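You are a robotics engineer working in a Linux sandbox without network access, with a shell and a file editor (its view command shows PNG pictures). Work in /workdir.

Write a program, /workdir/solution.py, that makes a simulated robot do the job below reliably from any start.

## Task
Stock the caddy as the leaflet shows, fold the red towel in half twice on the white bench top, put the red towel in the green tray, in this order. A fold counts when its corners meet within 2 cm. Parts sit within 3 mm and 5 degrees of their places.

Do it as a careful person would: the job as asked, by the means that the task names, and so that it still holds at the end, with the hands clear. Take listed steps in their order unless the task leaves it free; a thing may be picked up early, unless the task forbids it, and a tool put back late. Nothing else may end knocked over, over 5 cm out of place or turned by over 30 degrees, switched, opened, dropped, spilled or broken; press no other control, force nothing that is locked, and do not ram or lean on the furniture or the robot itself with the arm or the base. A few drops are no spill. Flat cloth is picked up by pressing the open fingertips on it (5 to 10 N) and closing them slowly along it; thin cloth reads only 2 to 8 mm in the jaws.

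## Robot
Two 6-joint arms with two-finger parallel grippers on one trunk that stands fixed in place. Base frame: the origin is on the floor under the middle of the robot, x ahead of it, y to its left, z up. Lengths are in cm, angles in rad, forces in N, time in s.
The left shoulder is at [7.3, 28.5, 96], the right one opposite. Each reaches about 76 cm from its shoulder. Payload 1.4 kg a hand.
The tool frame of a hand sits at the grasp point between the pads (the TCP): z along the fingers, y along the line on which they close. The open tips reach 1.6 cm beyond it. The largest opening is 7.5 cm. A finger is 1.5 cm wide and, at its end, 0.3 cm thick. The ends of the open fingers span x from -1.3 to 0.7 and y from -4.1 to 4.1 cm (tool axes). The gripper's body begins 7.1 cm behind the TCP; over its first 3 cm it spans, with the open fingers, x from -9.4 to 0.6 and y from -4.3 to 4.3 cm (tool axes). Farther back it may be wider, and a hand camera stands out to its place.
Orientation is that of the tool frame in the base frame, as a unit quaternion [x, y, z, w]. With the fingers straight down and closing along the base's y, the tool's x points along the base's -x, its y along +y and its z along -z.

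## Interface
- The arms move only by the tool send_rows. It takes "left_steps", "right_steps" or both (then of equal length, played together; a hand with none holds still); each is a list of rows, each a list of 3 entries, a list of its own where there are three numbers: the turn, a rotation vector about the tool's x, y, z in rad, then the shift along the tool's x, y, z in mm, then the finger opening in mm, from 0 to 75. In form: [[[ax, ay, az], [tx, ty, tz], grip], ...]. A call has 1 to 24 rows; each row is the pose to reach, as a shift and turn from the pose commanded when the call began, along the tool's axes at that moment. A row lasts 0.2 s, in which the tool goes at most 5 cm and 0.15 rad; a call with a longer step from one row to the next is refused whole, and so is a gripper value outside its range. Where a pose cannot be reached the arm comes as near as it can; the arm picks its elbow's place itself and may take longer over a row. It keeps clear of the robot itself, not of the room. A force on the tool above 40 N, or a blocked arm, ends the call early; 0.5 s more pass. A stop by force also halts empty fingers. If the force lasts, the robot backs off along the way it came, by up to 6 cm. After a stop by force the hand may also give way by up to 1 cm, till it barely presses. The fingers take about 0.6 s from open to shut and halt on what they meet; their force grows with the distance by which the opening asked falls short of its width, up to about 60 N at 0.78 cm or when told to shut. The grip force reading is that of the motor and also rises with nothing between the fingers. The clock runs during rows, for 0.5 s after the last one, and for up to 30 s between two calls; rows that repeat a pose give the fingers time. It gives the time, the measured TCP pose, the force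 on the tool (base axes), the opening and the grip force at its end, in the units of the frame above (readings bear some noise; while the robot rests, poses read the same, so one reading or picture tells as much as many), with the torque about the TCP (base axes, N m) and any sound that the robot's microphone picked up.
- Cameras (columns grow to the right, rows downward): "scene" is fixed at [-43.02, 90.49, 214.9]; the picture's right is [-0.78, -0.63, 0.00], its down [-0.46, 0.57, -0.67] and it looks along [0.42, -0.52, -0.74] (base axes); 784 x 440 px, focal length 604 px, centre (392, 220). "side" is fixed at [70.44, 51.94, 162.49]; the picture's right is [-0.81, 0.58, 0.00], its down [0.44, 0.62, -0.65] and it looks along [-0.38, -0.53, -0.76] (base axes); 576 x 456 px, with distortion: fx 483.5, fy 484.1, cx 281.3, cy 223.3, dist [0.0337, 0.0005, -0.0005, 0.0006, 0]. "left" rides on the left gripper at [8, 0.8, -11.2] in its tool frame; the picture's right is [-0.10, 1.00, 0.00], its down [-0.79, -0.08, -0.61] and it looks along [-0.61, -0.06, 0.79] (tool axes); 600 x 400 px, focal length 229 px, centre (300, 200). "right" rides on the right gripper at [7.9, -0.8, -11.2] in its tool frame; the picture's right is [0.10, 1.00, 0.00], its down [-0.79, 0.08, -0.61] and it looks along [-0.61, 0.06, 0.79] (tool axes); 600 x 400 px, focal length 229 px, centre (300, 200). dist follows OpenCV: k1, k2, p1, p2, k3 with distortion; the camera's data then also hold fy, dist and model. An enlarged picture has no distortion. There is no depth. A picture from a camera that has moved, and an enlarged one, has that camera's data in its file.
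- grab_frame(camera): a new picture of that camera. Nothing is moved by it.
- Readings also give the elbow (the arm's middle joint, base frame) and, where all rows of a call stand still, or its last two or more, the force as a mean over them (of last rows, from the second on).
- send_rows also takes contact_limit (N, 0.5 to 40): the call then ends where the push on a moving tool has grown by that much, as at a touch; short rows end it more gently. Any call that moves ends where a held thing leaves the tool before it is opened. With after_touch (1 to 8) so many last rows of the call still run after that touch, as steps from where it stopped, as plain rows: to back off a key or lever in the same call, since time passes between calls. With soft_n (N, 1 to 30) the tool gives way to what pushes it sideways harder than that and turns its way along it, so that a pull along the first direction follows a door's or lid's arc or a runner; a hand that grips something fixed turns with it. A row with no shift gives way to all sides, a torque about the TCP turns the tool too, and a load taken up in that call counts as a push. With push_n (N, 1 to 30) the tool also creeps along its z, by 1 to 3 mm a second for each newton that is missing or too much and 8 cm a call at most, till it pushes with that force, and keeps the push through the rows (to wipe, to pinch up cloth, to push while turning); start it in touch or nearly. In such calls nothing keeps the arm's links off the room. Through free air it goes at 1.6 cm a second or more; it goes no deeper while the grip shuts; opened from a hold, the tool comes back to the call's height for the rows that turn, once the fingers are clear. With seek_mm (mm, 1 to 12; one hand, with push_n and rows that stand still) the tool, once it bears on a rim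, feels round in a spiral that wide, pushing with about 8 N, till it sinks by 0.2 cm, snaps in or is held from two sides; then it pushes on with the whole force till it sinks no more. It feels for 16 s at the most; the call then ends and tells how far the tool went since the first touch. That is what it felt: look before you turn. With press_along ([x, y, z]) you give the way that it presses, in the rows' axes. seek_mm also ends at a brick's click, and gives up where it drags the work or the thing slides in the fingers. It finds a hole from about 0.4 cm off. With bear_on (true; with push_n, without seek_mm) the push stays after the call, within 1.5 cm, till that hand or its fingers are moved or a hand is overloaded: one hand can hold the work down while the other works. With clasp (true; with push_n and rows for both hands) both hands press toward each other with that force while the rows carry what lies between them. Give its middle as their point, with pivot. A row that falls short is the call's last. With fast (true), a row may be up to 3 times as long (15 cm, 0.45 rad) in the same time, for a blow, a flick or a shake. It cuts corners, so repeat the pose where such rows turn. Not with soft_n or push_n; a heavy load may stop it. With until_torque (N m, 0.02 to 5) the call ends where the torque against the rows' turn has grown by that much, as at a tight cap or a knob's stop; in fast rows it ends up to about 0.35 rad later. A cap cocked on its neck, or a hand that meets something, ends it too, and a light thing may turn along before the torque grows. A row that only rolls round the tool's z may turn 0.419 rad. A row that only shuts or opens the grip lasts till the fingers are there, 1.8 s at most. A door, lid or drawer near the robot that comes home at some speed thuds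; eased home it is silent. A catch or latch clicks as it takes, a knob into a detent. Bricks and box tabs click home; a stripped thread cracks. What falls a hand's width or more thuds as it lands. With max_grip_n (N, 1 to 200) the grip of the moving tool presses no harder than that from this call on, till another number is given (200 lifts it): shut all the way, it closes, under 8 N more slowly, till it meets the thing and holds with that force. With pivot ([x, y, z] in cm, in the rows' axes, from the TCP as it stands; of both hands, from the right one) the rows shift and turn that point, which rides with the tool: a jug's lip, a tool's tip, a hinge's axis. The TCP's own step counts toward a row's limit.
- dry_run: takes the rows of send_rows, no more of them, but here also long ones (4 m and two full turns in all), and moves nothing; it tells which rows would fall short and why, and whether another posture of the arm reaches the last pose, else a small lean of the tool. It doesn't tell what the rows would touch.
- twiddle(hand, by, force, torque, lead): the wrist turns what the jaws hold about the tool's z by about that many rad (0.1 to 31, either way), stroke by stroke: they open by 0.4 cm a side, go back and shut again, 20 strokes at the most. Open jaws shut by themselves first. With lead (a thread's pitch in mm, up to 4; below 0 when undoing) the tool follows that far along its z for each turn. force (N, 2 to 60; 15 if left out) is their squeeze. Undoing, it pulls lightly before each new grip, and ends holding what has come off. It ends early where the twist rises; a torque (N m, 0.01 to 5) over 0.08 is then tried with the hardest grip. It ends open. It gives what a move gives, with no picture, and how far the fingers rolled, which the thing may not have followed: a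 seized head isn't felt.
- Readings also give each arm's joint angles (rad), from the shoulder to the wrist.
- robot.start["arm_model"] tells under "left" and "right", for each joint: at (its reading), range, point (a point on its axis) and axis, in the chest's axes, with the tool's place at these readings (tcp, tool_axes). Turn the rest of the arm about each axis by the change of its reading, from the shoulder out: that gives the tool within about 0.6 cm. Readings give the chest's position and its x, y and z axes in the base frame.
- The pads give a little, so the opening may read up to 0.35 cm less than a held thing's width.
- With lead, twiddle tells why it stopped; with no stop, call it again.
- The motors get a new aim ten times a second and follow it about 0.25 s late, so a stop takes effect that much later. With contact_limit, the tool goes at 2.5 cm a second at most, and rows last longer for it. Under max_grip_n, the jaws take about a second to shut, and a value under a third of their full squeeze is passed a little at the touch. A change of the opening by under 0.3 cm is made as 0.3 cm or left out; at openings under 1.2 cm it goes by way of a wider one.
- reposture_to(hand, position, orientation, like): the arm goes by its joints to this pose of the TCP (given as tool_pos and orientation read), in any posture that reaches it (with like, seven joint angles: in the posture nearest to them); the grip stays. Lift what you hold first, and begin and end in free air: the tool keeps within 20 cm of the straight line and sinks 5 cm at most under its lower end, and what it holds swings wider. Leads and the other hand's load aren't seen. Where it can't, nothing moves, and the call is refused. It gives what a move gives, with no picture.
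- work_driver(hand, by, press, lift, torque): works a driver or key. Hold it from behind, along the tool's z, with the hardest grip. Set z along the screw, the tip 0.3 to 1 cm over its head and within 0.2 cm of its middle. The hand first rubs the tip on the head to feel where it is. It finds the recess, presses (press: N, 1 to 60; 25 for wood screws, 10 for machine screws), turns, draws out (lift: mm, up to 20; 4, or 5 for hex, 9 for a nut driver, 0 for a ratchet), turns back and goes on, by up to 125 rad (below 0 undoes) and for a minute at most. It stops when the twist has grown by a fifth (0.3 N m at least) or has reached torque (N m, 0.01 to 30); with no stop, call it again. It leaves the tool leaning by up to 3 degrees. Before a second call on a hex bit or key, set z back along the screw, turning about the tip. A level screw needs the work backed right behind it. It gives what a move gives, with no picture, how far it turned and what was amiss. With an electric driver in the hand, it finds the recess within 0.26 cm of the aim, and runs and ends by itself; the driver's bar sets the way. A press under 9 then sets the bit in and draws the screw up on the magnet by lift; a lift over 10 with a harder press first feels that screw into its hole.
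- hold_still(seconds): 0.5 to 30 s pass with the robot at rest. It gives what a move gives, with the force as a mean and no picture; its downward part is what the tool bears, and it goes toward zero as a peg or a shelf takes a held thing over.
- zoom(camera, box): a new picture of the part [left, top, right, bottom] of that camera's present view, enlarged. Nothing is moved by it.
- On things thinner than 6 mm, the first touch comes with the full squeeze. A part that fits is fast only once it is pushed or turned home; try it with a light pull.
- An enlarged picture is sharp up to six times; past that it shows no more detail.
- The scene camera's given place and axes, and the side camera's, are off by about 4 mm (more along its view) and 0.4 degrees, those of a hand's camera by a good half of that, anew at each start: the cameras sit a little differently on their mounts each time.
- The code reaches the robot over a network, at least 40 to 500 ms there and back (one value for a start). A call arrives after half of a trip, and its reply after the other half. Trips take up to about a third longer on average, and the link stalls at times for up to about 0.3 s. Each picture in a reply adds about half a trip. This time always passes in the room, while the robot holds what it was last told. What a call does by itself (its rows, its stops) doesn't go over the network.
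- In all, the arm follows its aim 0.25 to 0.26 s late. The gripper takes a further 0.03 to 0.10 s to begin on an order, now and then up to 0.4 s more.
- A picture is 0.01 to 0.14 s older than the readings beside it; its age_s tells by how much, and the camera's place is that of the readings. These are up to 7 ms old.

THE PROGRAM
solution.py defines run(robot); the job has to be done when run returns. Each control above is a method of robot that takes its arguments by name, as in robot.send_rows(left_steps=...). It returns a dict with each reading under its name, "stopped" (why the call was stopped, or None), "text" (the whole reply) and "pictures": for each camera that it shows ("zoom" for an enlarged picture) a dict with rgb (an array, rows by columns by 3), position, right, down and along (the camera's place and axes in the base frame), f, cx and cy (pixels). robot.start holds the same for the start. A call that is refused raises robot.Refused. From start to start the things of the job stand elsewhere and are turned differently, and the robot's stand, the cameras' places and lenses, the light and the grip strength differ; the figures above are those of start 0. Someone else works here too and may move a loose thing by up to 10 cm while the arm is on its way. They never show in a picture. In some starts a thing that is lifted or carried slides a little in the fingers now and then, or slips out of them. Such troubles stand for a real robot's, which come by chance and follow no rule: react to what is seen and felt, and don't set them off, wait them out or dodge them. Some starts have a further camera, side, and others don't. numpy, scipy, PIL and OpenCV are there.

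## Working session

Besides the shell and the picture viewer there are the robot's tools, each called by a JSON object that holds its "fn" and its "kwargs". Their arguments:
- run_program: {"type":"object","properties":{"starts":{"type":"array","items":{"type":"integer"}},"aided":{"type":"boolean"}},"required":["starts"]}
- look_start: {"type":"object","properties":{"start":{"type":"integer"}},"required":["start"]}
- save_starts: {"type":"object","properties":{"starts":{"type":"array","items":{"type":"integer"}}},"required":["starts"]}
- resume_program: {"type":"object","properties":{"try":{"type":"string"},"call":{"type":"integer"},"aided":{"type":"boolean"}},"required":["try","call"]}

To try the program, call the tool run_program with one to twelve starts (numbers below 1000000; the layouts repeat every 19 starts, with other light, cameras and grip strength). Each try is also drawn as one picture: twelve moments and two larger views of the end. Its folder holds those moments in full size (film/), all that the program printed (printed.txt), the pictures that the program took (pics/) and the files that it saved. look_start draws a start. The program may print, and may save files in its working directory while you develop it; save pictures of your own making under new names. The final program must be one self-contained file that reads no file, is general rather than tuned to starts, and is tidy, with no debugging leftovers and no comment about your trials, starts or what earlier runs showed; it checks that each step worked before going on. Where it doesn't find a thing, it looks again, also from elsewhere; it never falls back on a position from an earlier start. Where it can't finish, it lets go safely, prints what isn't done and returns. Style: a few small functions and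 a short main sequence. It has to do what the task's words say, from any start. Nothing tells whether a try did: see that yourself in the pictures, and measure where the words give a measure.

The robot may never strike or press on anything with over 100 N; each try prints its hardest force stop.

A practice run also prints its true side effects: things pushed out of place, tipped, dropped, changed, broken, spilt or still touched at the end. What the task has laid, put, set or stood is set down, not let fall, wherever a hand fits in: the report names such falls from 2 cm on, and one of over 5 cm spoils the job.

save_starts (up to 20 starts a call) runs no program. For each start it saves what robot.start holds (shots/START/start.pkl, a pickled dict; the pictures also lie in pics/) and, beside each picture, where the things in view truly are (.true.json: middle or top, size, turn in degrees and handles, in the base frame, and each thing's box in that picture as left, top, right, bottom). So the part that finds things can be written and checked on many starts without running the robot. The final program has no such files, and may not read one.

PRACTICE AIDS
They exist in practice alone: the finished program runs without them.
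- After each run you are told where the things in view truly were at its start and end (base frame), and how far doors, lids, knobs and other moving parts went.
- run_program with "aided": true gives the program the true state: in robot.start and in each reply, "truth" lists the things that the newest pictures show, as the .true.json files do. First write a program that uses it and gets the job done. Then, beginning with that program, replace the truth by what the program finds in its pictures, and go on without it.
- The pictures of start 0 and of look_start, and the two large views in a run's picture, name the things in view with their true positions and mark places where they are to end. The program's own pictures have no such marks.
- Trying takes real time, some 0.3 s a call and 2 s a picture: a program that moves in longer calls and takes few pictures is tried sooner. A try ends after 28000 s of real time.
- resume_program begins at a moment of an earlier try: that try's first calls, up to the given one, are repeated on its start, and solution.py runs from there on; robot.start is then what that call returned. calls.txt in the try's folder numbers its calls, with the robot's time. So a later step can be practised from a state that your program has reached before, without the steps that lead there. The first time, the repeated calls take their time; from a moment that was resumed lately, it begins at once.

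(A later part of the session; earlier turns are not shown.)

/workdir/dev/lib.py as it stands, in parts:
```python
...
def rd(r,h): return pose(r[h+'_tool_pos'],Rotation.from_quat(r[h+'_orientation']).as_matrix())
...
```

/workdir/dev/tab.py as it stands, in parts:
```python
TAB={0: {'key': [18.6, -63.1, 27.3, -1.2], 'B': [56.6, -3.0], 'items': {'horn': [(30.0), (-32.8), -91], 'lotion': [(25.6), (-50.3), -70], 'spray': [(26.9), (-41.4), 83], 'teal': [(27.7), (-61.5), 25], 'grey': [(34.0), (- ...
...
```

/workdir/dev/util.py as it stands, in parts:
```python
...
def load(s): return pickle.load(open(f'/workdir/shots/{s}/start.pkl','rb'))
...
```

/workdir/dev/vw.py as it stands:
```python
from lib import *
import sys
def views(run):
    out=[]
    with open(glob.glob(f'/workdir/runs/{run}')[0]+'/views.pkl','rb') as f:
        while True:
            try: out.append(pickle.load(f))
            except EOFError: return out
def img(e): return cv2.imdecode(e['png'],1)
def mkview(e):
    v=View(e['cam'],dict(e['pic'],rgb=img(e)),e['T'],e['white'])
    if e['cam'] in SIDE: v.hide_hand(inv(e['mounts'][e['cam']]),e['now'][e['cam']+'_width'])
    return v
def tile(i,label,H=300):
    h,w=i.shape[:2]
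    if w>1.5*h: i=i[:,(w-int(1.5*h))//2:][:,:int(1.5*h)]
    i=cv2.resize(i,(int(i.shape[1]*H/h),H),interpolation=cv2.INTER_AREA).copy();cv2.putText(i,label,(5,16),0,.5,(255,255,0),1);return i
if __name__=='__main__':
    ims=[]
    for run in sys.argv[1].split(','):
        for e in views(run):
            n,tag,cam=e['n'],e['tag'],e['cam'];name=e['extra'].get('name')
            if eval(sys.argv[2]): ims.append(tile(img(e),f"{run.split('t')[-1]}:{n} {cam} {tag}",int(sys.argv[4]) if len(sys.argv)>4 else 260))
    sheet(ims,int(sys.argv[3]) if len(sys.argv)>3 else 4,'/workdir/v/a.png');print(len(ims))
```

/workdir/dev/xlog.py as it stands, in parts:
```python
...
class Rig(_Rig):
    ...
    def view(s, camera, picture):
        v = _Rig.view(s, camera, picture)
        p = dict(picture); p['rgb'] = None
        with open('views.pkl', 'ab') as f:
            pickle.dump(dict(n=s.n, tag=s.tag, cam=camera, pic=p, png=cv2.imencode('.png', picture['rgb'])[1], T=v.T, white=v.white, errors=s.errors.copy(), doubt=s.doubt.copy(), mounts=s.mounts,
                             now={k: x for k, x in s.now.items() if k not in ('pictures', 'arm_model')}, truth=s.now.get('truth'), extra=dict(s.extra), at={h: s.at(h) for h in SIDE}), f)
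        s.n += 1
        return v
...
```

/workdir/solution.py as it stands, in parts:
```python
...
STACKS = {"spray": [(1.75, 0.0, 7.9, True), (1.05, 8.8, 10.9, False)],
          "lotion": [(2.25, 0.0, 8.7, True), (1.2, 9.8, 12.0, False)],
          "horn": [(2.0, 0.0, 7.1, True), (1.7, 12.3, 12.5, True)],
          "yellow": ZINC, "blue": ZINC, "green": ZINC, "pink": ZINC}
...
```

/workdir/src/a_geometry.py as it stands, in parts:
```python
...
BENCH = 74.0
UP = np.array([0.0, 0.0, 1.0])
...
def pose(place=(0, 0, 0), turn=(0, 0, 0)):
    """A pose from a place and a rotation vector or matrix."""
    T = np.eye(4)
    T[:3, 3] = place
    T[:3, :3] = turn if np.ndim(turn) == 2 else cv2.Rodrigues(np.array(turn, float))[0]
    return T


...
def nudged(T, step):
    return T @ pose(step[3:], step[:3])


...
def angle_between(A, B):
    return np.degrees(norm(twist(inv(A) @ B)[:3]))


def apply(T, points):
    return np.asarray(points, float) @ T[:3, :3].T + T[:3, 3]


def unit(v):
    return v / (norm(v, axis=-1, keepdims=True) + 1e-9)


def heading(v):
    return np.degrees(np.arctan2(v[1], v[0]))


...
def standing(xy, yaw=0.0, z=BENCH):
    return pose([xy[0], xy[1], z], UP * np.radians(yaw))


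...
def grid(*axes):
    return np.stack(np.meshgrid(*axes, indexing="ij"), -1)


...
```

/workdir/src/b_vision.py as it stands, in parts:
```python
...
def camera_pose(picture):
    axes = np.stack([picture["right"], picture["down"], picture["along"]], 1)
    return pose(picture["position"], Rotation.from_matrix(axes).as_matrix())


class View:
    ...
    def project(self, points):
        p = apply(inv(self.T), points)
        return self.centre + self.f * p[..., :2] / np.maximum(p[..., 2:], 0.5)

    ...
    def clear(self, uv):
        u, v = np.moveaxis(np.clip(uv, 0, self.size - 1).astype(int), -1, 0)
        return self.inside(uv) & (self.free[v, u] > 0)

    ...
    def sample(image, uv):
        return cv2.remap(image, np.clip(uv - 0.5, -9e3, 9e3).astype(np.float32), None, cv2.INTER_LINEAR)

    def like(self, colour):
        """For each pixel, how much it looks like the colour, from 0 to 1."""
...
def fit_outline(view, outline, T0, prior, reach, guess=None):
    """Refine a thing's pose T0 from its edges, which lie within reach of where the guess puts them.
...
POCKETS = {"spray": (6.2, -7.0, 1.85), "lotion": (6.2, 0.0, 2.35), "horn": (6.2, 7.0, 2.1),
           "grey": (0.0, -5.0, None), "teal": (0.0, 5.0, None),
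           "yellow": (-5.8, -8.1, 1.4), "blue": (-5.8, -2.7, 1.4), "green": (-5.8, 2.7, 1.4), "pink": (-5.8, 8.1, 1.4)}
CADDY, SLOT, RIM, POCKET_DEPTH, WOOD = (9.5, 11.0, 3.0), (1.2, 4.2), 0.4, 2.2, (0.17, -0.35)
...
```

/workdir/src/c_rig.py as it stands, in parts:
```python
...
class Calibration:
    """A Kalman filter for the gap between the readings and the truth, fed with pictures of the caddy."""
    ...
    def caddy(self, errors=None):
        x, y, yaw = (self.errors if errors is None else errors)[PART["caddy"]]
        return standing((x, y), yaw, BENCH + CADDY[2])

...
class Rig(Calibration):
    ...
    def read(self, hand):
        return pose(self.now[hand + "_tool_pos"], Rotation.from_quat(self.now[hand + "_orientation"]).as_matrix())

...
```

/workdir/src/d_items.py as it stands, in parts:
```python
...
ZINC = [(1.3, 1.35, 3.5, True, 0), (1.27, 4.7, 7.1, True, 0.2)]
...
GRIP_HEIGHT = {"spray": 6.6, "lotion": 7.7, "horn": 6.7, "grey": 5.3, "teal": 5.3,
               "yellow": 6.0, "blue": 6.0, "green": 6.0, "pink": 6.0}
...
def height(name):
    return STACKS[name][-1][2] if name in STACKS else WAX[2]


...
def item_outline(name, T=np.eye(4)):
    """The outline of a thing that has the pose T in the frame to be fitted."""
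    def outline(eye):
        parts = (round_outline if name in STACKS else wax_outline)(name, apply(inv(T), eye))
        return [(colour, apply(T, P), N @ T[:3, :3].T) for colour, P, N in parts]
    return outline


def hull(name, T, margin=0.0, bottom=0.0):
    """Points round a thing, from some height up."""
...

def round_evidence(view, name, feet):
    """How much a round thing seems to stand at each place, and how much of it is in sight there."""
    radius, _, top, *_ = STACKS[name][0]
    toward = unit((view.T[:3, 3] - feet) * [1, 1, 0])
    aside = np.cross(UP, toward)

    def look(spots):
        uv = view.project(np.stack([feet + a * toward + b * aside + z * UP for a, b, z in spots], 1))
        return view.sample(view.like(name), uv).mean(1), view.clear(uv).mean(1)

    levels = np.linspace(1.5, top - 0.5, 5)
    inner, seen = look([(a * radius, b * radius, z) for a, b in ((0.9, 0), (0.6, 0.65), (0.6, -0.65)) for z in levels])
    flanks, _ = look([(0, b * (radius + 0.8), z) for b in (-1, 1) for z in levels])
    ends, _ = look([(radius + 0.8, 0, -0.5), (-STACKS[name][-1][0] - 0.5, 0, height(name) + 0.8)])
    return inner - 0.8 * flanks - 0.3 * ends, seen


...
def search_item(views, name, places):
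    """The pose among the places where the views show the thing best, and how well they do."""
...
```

View /workdir/v/a.png

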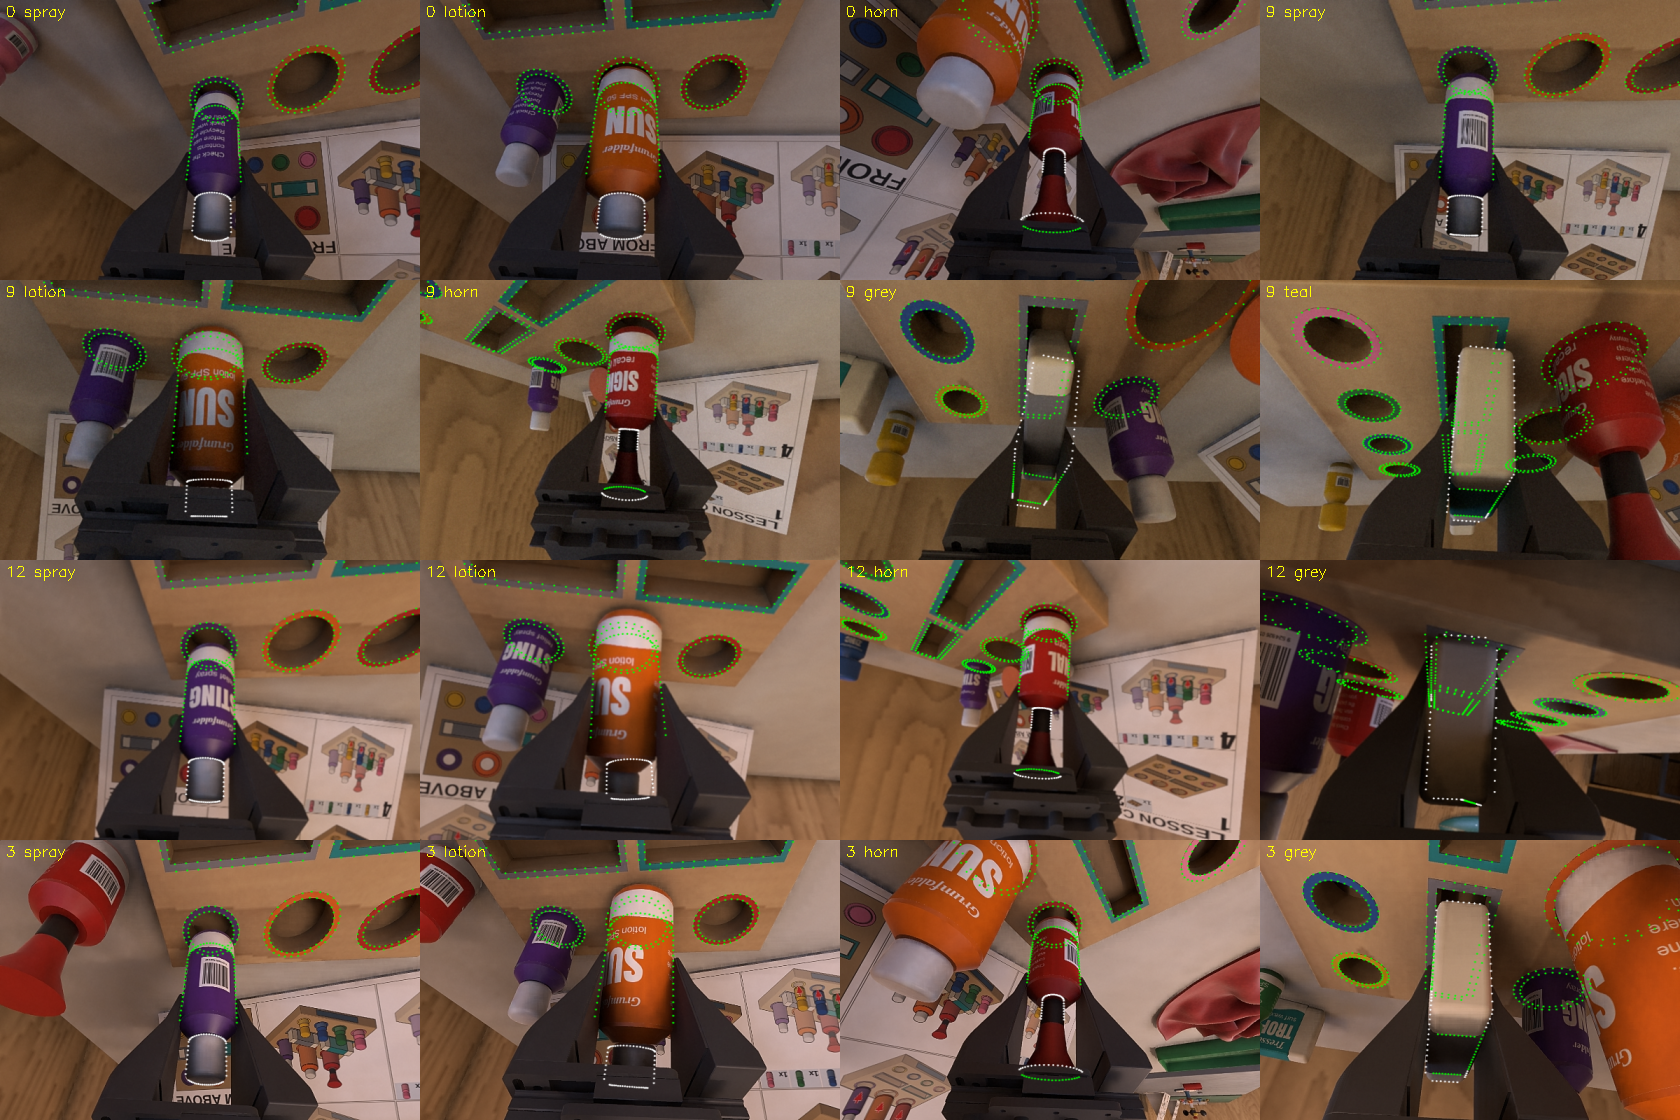

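```bash
cd /workdir/dev && cat > t7.py <<'E'
from vw import *
for s in (3,7):
    for e in views(f'005_start{s}'):
        if e['tag'] in('hover','low'):
            A=camera_pose(e['pic'])@inv(e['mounts']['right']);B=rd(e['now'],'right')
            print(e['tag'],e['extra']['name'],(A-B)[:3,3],round(angle_between(A,B),2),e['pic'].get('age_s'),list(e['pic'].keys()) if e['n']<18 else '')
E
python3 t7.py | head -24; python3 - <<'E'
import pickle,numpy as np
np.set_printoptions(precision=2,suppress=True)
o=pickle.load(open('/workdir/runs/005_start0/fric.pkl','rb'))
A=o[0][2]
for ax,k,G,R,q in o[60:]: print(ax,k,(R-G)[:3,3])
E
```

```text
low spray [-0.03 -0.03  0.01] 0.09 0.064 ['position', 'right', 'down', 'along', 'f', 'cx', 'cy', 'age_s', 'rgb']
hover spray [-0.   -0.07  0.  ] 0.15 0.064 
low lotion [ 0.03 -0.01 -0.03] 0.08 0.066 
hover lotion [-0.   -0.02  0.01] 0.03 0.077 
low horn [ 0.02 -0.02  0.02] 0.15 0.075 
hover horn [-0.08 -0.06  0.01] 0.11 0.064 
low grey [-0.05 -0.02 -0.02] 0.08 0.063 
hover grey [ 0.1  -0.1   0.02] 0.12 0.067 
low teal [ 0.04 -0.05  0.02] 0.04 0.071 
hover teal [ 0.06 -0.13  0.03] 0.1 0.088 
low yellow [-0.07 -0.04  0.03] 0.11 0.095 
hover yellow [ 0.02 -0.02  0.03] 0.02 0.066 
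low blue [-0.02 -0.01  0.04] 0.07 0.09 
hover blue [ 0.02 -0.09  0.04] 0.09 0.073 
low green [ 0.02 -0.07  0.03] 0.13 0.081 
hover green [-0.1  -0.02  0.01] 0.06 0.077 
low pink [-0.06  0.01 -0.  ] 0.03 0.062 
hover pink [-0.07 -0.06  0.04] 0.07 0.086 
low spray [-0.04 -0.03 -0.05] 0.08 0.042 ['position', 'right', 'down', 'along', 'f', 'cx', 'cy', 'age_s', 'rgb']
hover spray [ 0.03 -0.02 -0.06] 0.06 0.02 
low lotion [ 0.12  0.04 -0.07] 0.1 0.022 
hover lotion [-0.02 -0.03 -0.01] 0.04 0.029 
low horn [-0.01 -0.08 -0.03] 0.07 0.024 
hover horn [ 0.02 -0.07 -0.02] 0.16 0.014 
2 -4 [ 0.01 -0.06 -0.01]
2 -2 [-0.05 -0.04 -0.13]
2 0 [-0.12 -0.05 -0.2 ]
3 8 [-0.11 -0.05  0.08]
6 8 [-0.11 -0.05  0.1 ]
3 0 [-0.03  0.08 -0.3 ]
6 0 [-0.01  0.07 -0.31]
3 -8 [ 0.04  0.07 -0.09]
6 -8 [ 0.03  0.05 -0.12]
3 0 [-0.11 -0.09  0.11]
6 0 [-0.1  -0.09  0.13]
4 8 [-0.04 -0.02 -0.18]
7 8 [-0.06 -0.01 -0.22]
4 0 [-0.1   0.02  0.13]
7 0 [-0.1   0.02  0.14]
4 -8 [-0.12  0.05  0.01]
7 -8 [-0.12  0.04  0.02]
4 0 [-0.11 -0.08 -0.33]
7 0 [-0.1  -0.06 -0.35]
5 8 [ 0.01  0.01 -0.41]
8 8 [ 0.02  0.01 -0.42]
5 0 [ 0.19 -0.05  0.24]
8 0 [ 0.17 -0.06  0.18]
5 -8 [ 0.09 -0.02  0.37]
8 -8 [ 0.08 -0.03  0.34]
5 0 [-0.12  0.04 -0.36]
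8 0 [-0.12  0.03 -0.37]
```

```bash
cd /workdir/dev && python3 vw.py 005_start0,005_start12,005_start18 "tag=='survey'" 4 300 && cat > t8.py <<'E'
from vw import *
from tab import TAB
import time
for s in (0,9,7,12,3,13,14,4,2,18):
    E=[e for e in views(f'005_start{s}') if e['tag']=='survey'];V=[mkview(e) for e in E]
    cal=Calibration(E[0]['mounts']);cal.errors=E[0]['errors'];C=cal.caddy();off=C@inv(standing(np.add(TAB[s]['B'],[-8.5,-37.5]),0,77))
    places=apply(C,grid(np.arange(-30,12,.5),np.arange(-32,36,.5),[0]).reshape(-1,3))[:,:2]
    out=[];t0=time.time()
    for name in POCKETS:
        T,sc=search_item(V,name,places);t=TAB[s]['items'][name];G=off@standing(t[:2],t[2]+90)
        out.append(f"{name} {sc:.2f} {norm((T-G)[:2,3]):.1f}"+(f" {(heading(T[:,0])-heading(G[:,0])+90)%180-90:.0f}" if name not in STACKS else ''))
    print(s,' | '.join(out),round(time.time()-t0,1))
E
python3 t8.py
```

```text
12
0 spray 0.44 0.6 | lotion 0.56 1.2 | horn 0.56 1.1 | grey 0.65 0.2 -86 | teal 0.84 0.5 -79 | yellow 0.75 2.1 | blue 0.84 0.5 | green 0.59 0.9 | pink 0.61 5.1 7.4
9 spray 0.58 0.7 | lotion 0.44 0.5 | horn 0.64 1.3 | grey 0.55 0.3 87 | teal 0.85 0.2 84 | yellow 0.76 0.3 | blue 0.79 1.1 | green 0.62 0.6 | pink 0.56 1.7 6.7
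7 spray 0.73 0.7 | lotion 0.51 1.6 | horn 0.50 0.4 | grey 0.79 0.1 -90 | teal 0.86 0.1 84 | yellow 0.49 10.7 | blue 0.74 0.4 | green 0.62 0.6 | pink 0.74 0.5 6.3
12 spray 0.39 0.5 | lotion 0.40 1.3 | horn 0.49 25.7 | grey 0.47 0.4 90 | teal 0.55 0.3 84 | yellow 0.62 0.7 | blue 0.63 0.9 | green 0.43 1.8 | pink 0.48 0.4 6.4
3 spray 0.65 0.7 | lotion 0.62 0.5 | horn 0.61 1.7 | grey 0.59 0.3 -86 | teal 0.81 0.2 -83 | yellow 0.77 2.0 | blue 0.85 0.6 | green 0.55 0.1 | pink 0.60 1.1 6.2
13 spray 0.48 1.1 | lotion 0.50 0.7 | horn 0.60 1.1 | grey 0.79 0.1 88 | teal 0.83 0.6 -90 | yellow 0.74 1.4 | blue 0.77 1.4 | green 0.59 0.9 | pink 0.56 0.7 6.5
14 spray 0.64 0.9 | lotion 0.43 0.5 | horn 0.56 2.1 | grey 0.62 0.4 -87 | teal 0.77 0.3 83 | yellow 0.68 0.3 | blue 0.82 0.9 | green 0.75 1.1 | pink 0.68 0.8 6.6
4 spray 0.69 1.1 | lotion 0.44 0.3 | horn 0.45 0.6 | grey 0.65 0.4 -87 | teal 0.79 0.4 90 | yellow 0.72 2.2 | blue 0.80 0.8 | green 0.79 1.3 | pink 0.48 19.9 6.1
2 spray 0.62 0.5 | lotion 0.48 0.5 | horn 0.56 0.5 | grey 0.38 0.6 -90 | teal 0.71 0.4 -83 | yellow 0.71 0.8 | blue 0.83 1.4 | green 0.39 1.9 | pink 0.55 1.1 6.4
18 spray 0.59 0.7 | lotion 0.46 0.5 | horn 0.72 1.1 | grey 0.62 0.4 -82 | teal 0.76 0.5 85 | yellow 0.77 0.9 | blue 0.75 0.5 | green 0.78 0.7 | pink 0.72 0.6 6.6
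```

View /workdir/v/a.png

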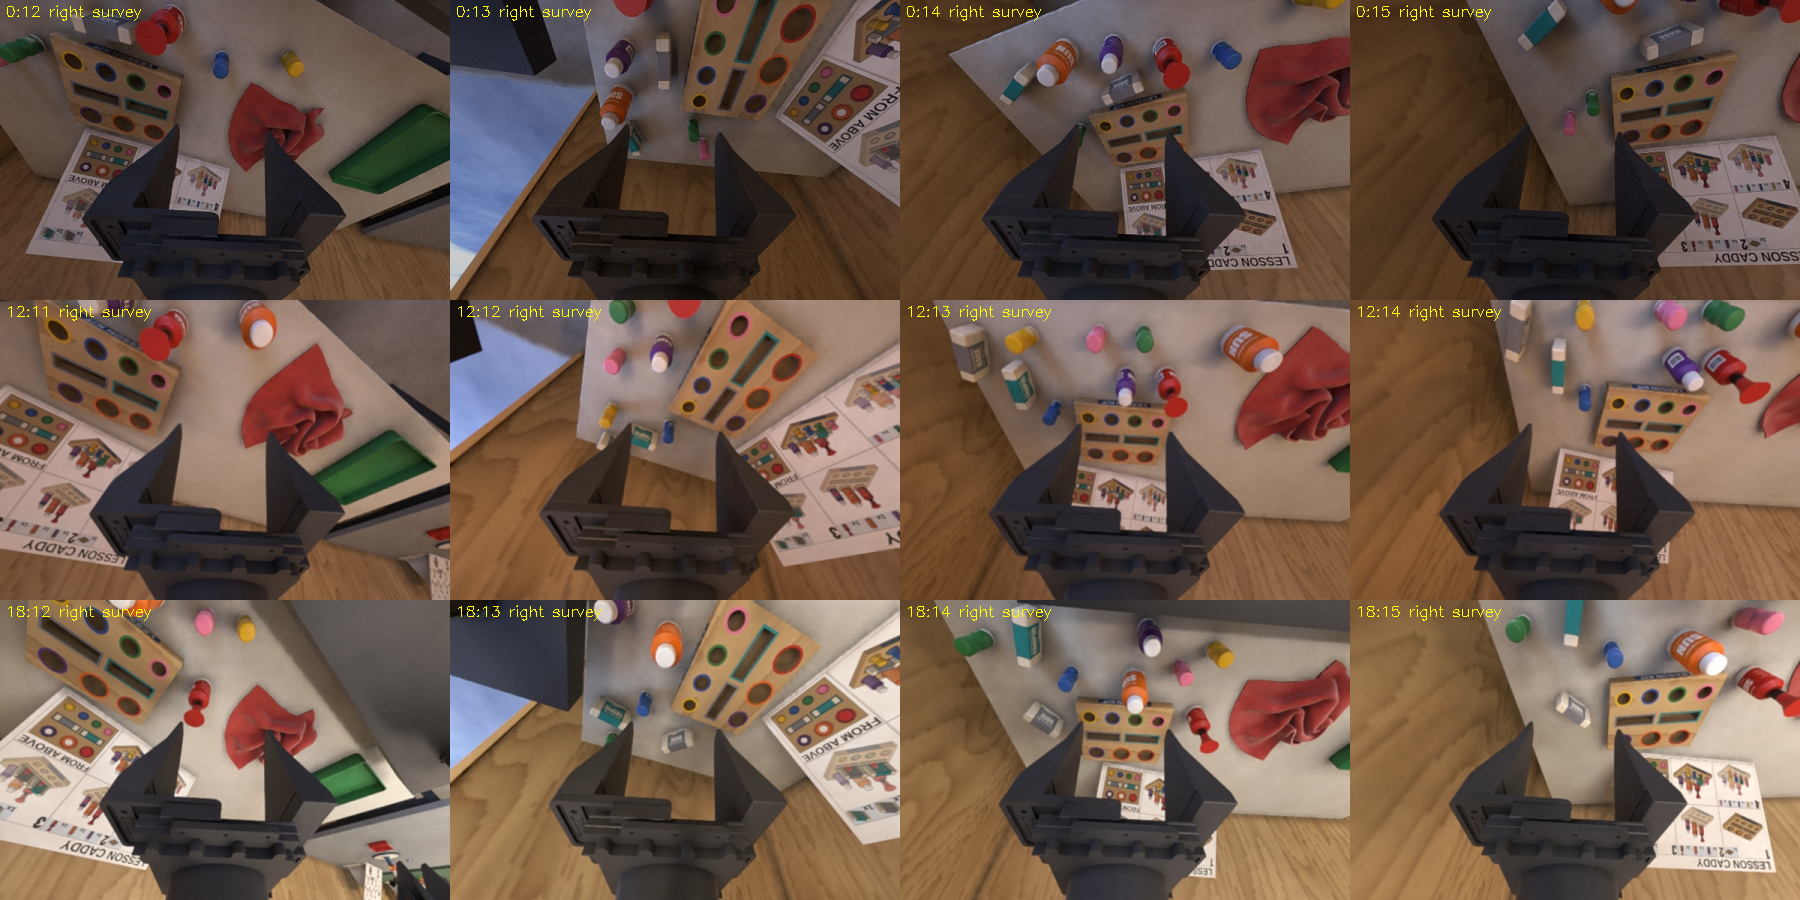

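```bash
cd /workdir && python3 - <<'E'
s=open('src/d_items.py').read()
a=s.index('def round_evidence(')
s=s[:a]+'''def round_evidence(view, name, feet, yaw):
    """How much a round thing seems to stand at each place, and how much of it is in sight there."""
    radius, bottom, top, *_ = STACKS[name][0]
    top = height(name) if STACKS[name] is ZINC else top
    toward = unit((view.T[:3, 3] - feet) * [1, 1, 0])
    aside = np.cross(UP, toward)

    def look(spots):
        uv = view.project(np.stack([feet + a * toward + b * aside + z * UP for a, b, z in spots], 1))
        return view.sample(view.like(name), uv).mean(1), view.clear(uv).mean(1)

    levels = np.linspace(bottom + 0.5, top - 0.3, 5)
    inner, seen = look([(a * radius, b * radius, z) for a, b in ((1, 0), (0.5, 0.7), (0.5, -0.7)) for z in levels])
    flanks, _ = look([(0, b * (radius + 0.7), z) for b in (-1, 1) for z in levels])
    ends, _ = look([(radius + 0.5, 0, 0), (-STACKS[name][-1][0] - 0.5, 0, height(name) + 0.5)])
    return inner - 0.8 * flanks - 0.4 * ends, seen


def wax_evidence(view, name, feet, yaw):
    """The same for a wax block: a coloured band between two pale ends."""
    R = standing((0, 0), yaw)[:3, :3]
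    face = np.sign((view.T[:3, 3] - feet) @ R[:, 0])[:, None] * R[:, 0]

    def look(image, ys):
        spots = [feet + face * x + y * R[:, 1] + z * UP for y in ys for x, z in ((-0.5, 5.5), (0.5, 5.5), (1.1, 4.7))]
        uv = view.project(np.stack(spots, 1))
        return view.sample(image, uv).mean(1), view.clear(uv).mean(1)

    band, seen = look(view.like(name), (-1.6, 0, 1.6))
    dark, _ = look(view.light, (-1.6, 0, 1.6))
    pale = np.minimum(*[look(view.like("pale"), (s * 2.9, s * 3.5))[0] for s in (-1, 1)])
    light = np.minimum(*[look(view.light, (s * 2.9, s * 3.5))[0] for s in (-1, 1)])
    return np.sqrt(band) * pale * np.clip((light - dark) / 0.45, 0, 1), seen


def candidates(views, name, places, count):
    """The poses among the places, well apart, at which the views show most of a thing's colours."""
    feet = np.c_[places, np.full(len(places), BENCH)]
    middle = feet + UP * 5
    feet = feet[sum(view.sample(view.like(name), view.project(middle[:, None]))[:, 0] for view in views) > 0.15]
    if not len(feet):
        return []
    yaws, scores = [0] if name in STACKS else range(0, 180, 10), []
    for yaw in yaws:
        found = np.array([(round_evidence if name in STACKS else wax_evidence)(view, name, feet, yaw) for view in views])
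        weight = np.clip(found[:, 1] * 2.5 - 1.5, 0, 1)
        scores.append((found[:, 0] * weight).sum(0) / (weight.sum(0) + 0.5))
    scores, poses = np.array(scores), []
    while len(poses) < count and scores.max() > 0.1:
        k, i = np.unravel_index(scores.argmax(), scores.shape)
        poses.append(standing(feet[i], yaws[k]))
        scores[:, norm(feet - feet[i], axis=1) < 1.6] = 0
    return poses


def fit_standing(view, name, T):
    """Fit a thing that stands near a pose. Returns its pose and the share of its edges that fit."""
    spread = [0.006, 0.006, 0 if name in STACKS else 0.15, 1.0, 1.0, 0.15]
    x, _, share = fit_outline(view, item_outline(name), T, np.diag(np.square(spread)), 0.7)
    F = nudged(T, x)
    middle = apply(F, UP * GRIP_HEIGHT[name])
    return standing(middle, heading(F[:, 0])), share


def in_sight(view, name, T):
    return view.clear(view.project(hull(name, T))).mean() > 0.75


def search_item(views, name, places, count=3):
    """The pose among the places at which a thing's edges fit the views best, and how well they do."""
    best = 0.0, None
    for T in candidates(views, name, places, count):
        fits = [fit_standing(view, name, T) for view in views if in_sight(view, name, T)]
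        for F, _ in fits:
            alike = [(G, share) for G, share in fits if norm(G[:2, 3] - F[:2, 3]) < 0.8]
            score = sum(share for _, share in alike) / (0.5 + 0.5 * len(fits))
            best = max(best, (score, max(alike, key=lambda fit: fit[1])[0]), key=lambda option: option[0])
    return best[::-1]
'''
open('src/d_items.py','w').write(s)
E
cd dev && cat > t8.py <<'E'
from vw import *
from tab import TAB
import time
for s in (0,9,7,12,3,13,14,4,2,18):
    E=[e for e in views(f'005_start{s}') if e['tag']=='survey'];V=[mkview(e) for e in E]
    cal=Calibration(E[0]['mounts']);cal.errors=E[0]['errors'];C=cal.caddy();off=C@inv(standing(np.add(TAB[s]['B'],[-8.5,-37.5]),0,77))
    g=grid(np.arange(-30,12,.5),np.arange(-32,36,.5),[0]).reshape(-1,3);g=g[(abs(g[:,:2])>np.add(CADDY[:2],.5)).any(1)]
    places=apply(C,g)[:,:2]
    out=[];t0=time.time()
    for name in POCKETS:
        T,sc=search_item(V,name,places);t=TAB[s]['items'][name];G=off@standing(t[:2],t[2])
        _,fa=search_item(V,name,places[norm(places-G[:2,3],axis=1)>6])
        out.append(f"{name} {sc:.2f}/{fa:.2f} {norm((T-G)[:2,3]):.1f}"+(f" {(heading(T[:,0])-heading(G[:,0])+90)%180-90:.0f}" if name not in STACKS else ''))
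    print(s,'|'.join(out),round(time.time()-t0,1))
E
python3 t8.py
```

```text
0 spray 1.20/0.00 0.1|lotion 1.20/0.00 0.1|horn 0.53/0.33 0.7|grey 1.26/0.23 0.4 -1|teal 0.79/0.29 0.1 0|yellow 0.88/0.00 0.1|blue 1.30/0.51 0.1|green 1.41/0.00 0.3|pink 1.10/0.48 0.2 3.7
9 spray 1.38/0.53 0.2|lotion 1.02/0.00 0.1|horn 0.92/0.62 0.2|grey 0.66/0.30 0.1 -1|teal 1.16/0.44 0.1 -0|yellow 1.46/0.00 0.1|blue 1.21/0.40 0.1|green 1.29/0.00 0.1|pink 1.07/0.42 0.2 4.1
7 spray 1.25/0.00 0.3|lotion 0.84/0.00 0.2|horn 1.23/0.44 0.1|grey 1.01/0.34 0.2 0|teal 1.22/0.40 0.2 -0|yellow 1.26/0.00 0.0|blue 1.48/0.12 0.2|green 1.43/0.00 0.1|pink 1.43/0.00 0.1 3.7
12 spray 1.27/0.43 0.1|lotion 0.64/0.00 0.2|horn 1.20/0.27 0.1|grey 0.70/0.33 0.3 -1|teal 1.09/0.33 0.1 -2|yellow 1.28/0.00 0.1|blue 1.32/0.12 0.0|green 1.35/0.00 0.1|pink 1.38/0.58 0.2 3.7
3 spray 1.25/0.70 0.2|lotion 1.22/0.00 0.1|horn 0.95/0.40 0.1|grey 1.18/0.44 0.3 -2|teal 1.24/0.26 0.3 -1|yellow 1.21/0.00 0.2|blue 1.30/0.00 0.0|green 1.38/0.00 0.0|pink 1.00/0.00 0.1 3.9
13 spray 0.85/0.00 0.2|lotion 1.32/0.37 0.2|horn 0.47/0.42 0.7|grey 1.26/0.22 0.2 -0|teal 1.10/0.34 0.4 -1|yellow 1.15/0.00 0.1|blue 1.02/0.00 0.1|green 1.33/0.00 0.2|pink 0.96/0.00 0.1 3.5
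14 spray 0.39/0.00 0.9|lotion 0.80/0.25 0.2|horn 0.90/0.37 0.0|grey 1.14/0.40 0.1 1|teal 1.12/0.24 0.1 -0|yellow 1.04/0.00 0.1|blue 1.32/0.00 0.1|green 1.23/0.00 0.2|pink 1.11/0.00 0.2 3.3
4 spray 0.49/0.00 0.9|lotion 1.29/0.00 0.1|horn 1.05/0.36 0.2|grey 0.97/0.45 0.3 -0|teal 1.02/0.17 0.2 0|yellow 0.85/0.00 0.2|blue 1.27/0.00 0.1|green 1.28/0.00 0.3|pink 1.28/0.37 0.2 3.6
2 spray 1.39/0.00 0.3|lotion 1.32/0.00 0.3|horn 1.32/0.37 0.2|grey 0.50/0.45 0.7 5|teal 0.66/0.29 0.4 -2|yellow 1.50/0.00 0.2|blue 1.50/0.17 0.3|green 1.01/0.00 0.2|pink 1.41/0.45 0.1 4.0
18 spray 0.58/0.00 0.4|lotion 1.35/0.00 0.1|horn 1.31/0.32 0.1|grey 1.25/0.28 0.2 -0|teal 0.76/0.30 0.1 -1|yellow 1.24/0.00 0.1|blue 1.43/0.00 0.2|green 1.23/0.00 0.2|pink 1.46/0.00 0.4 3.3
```

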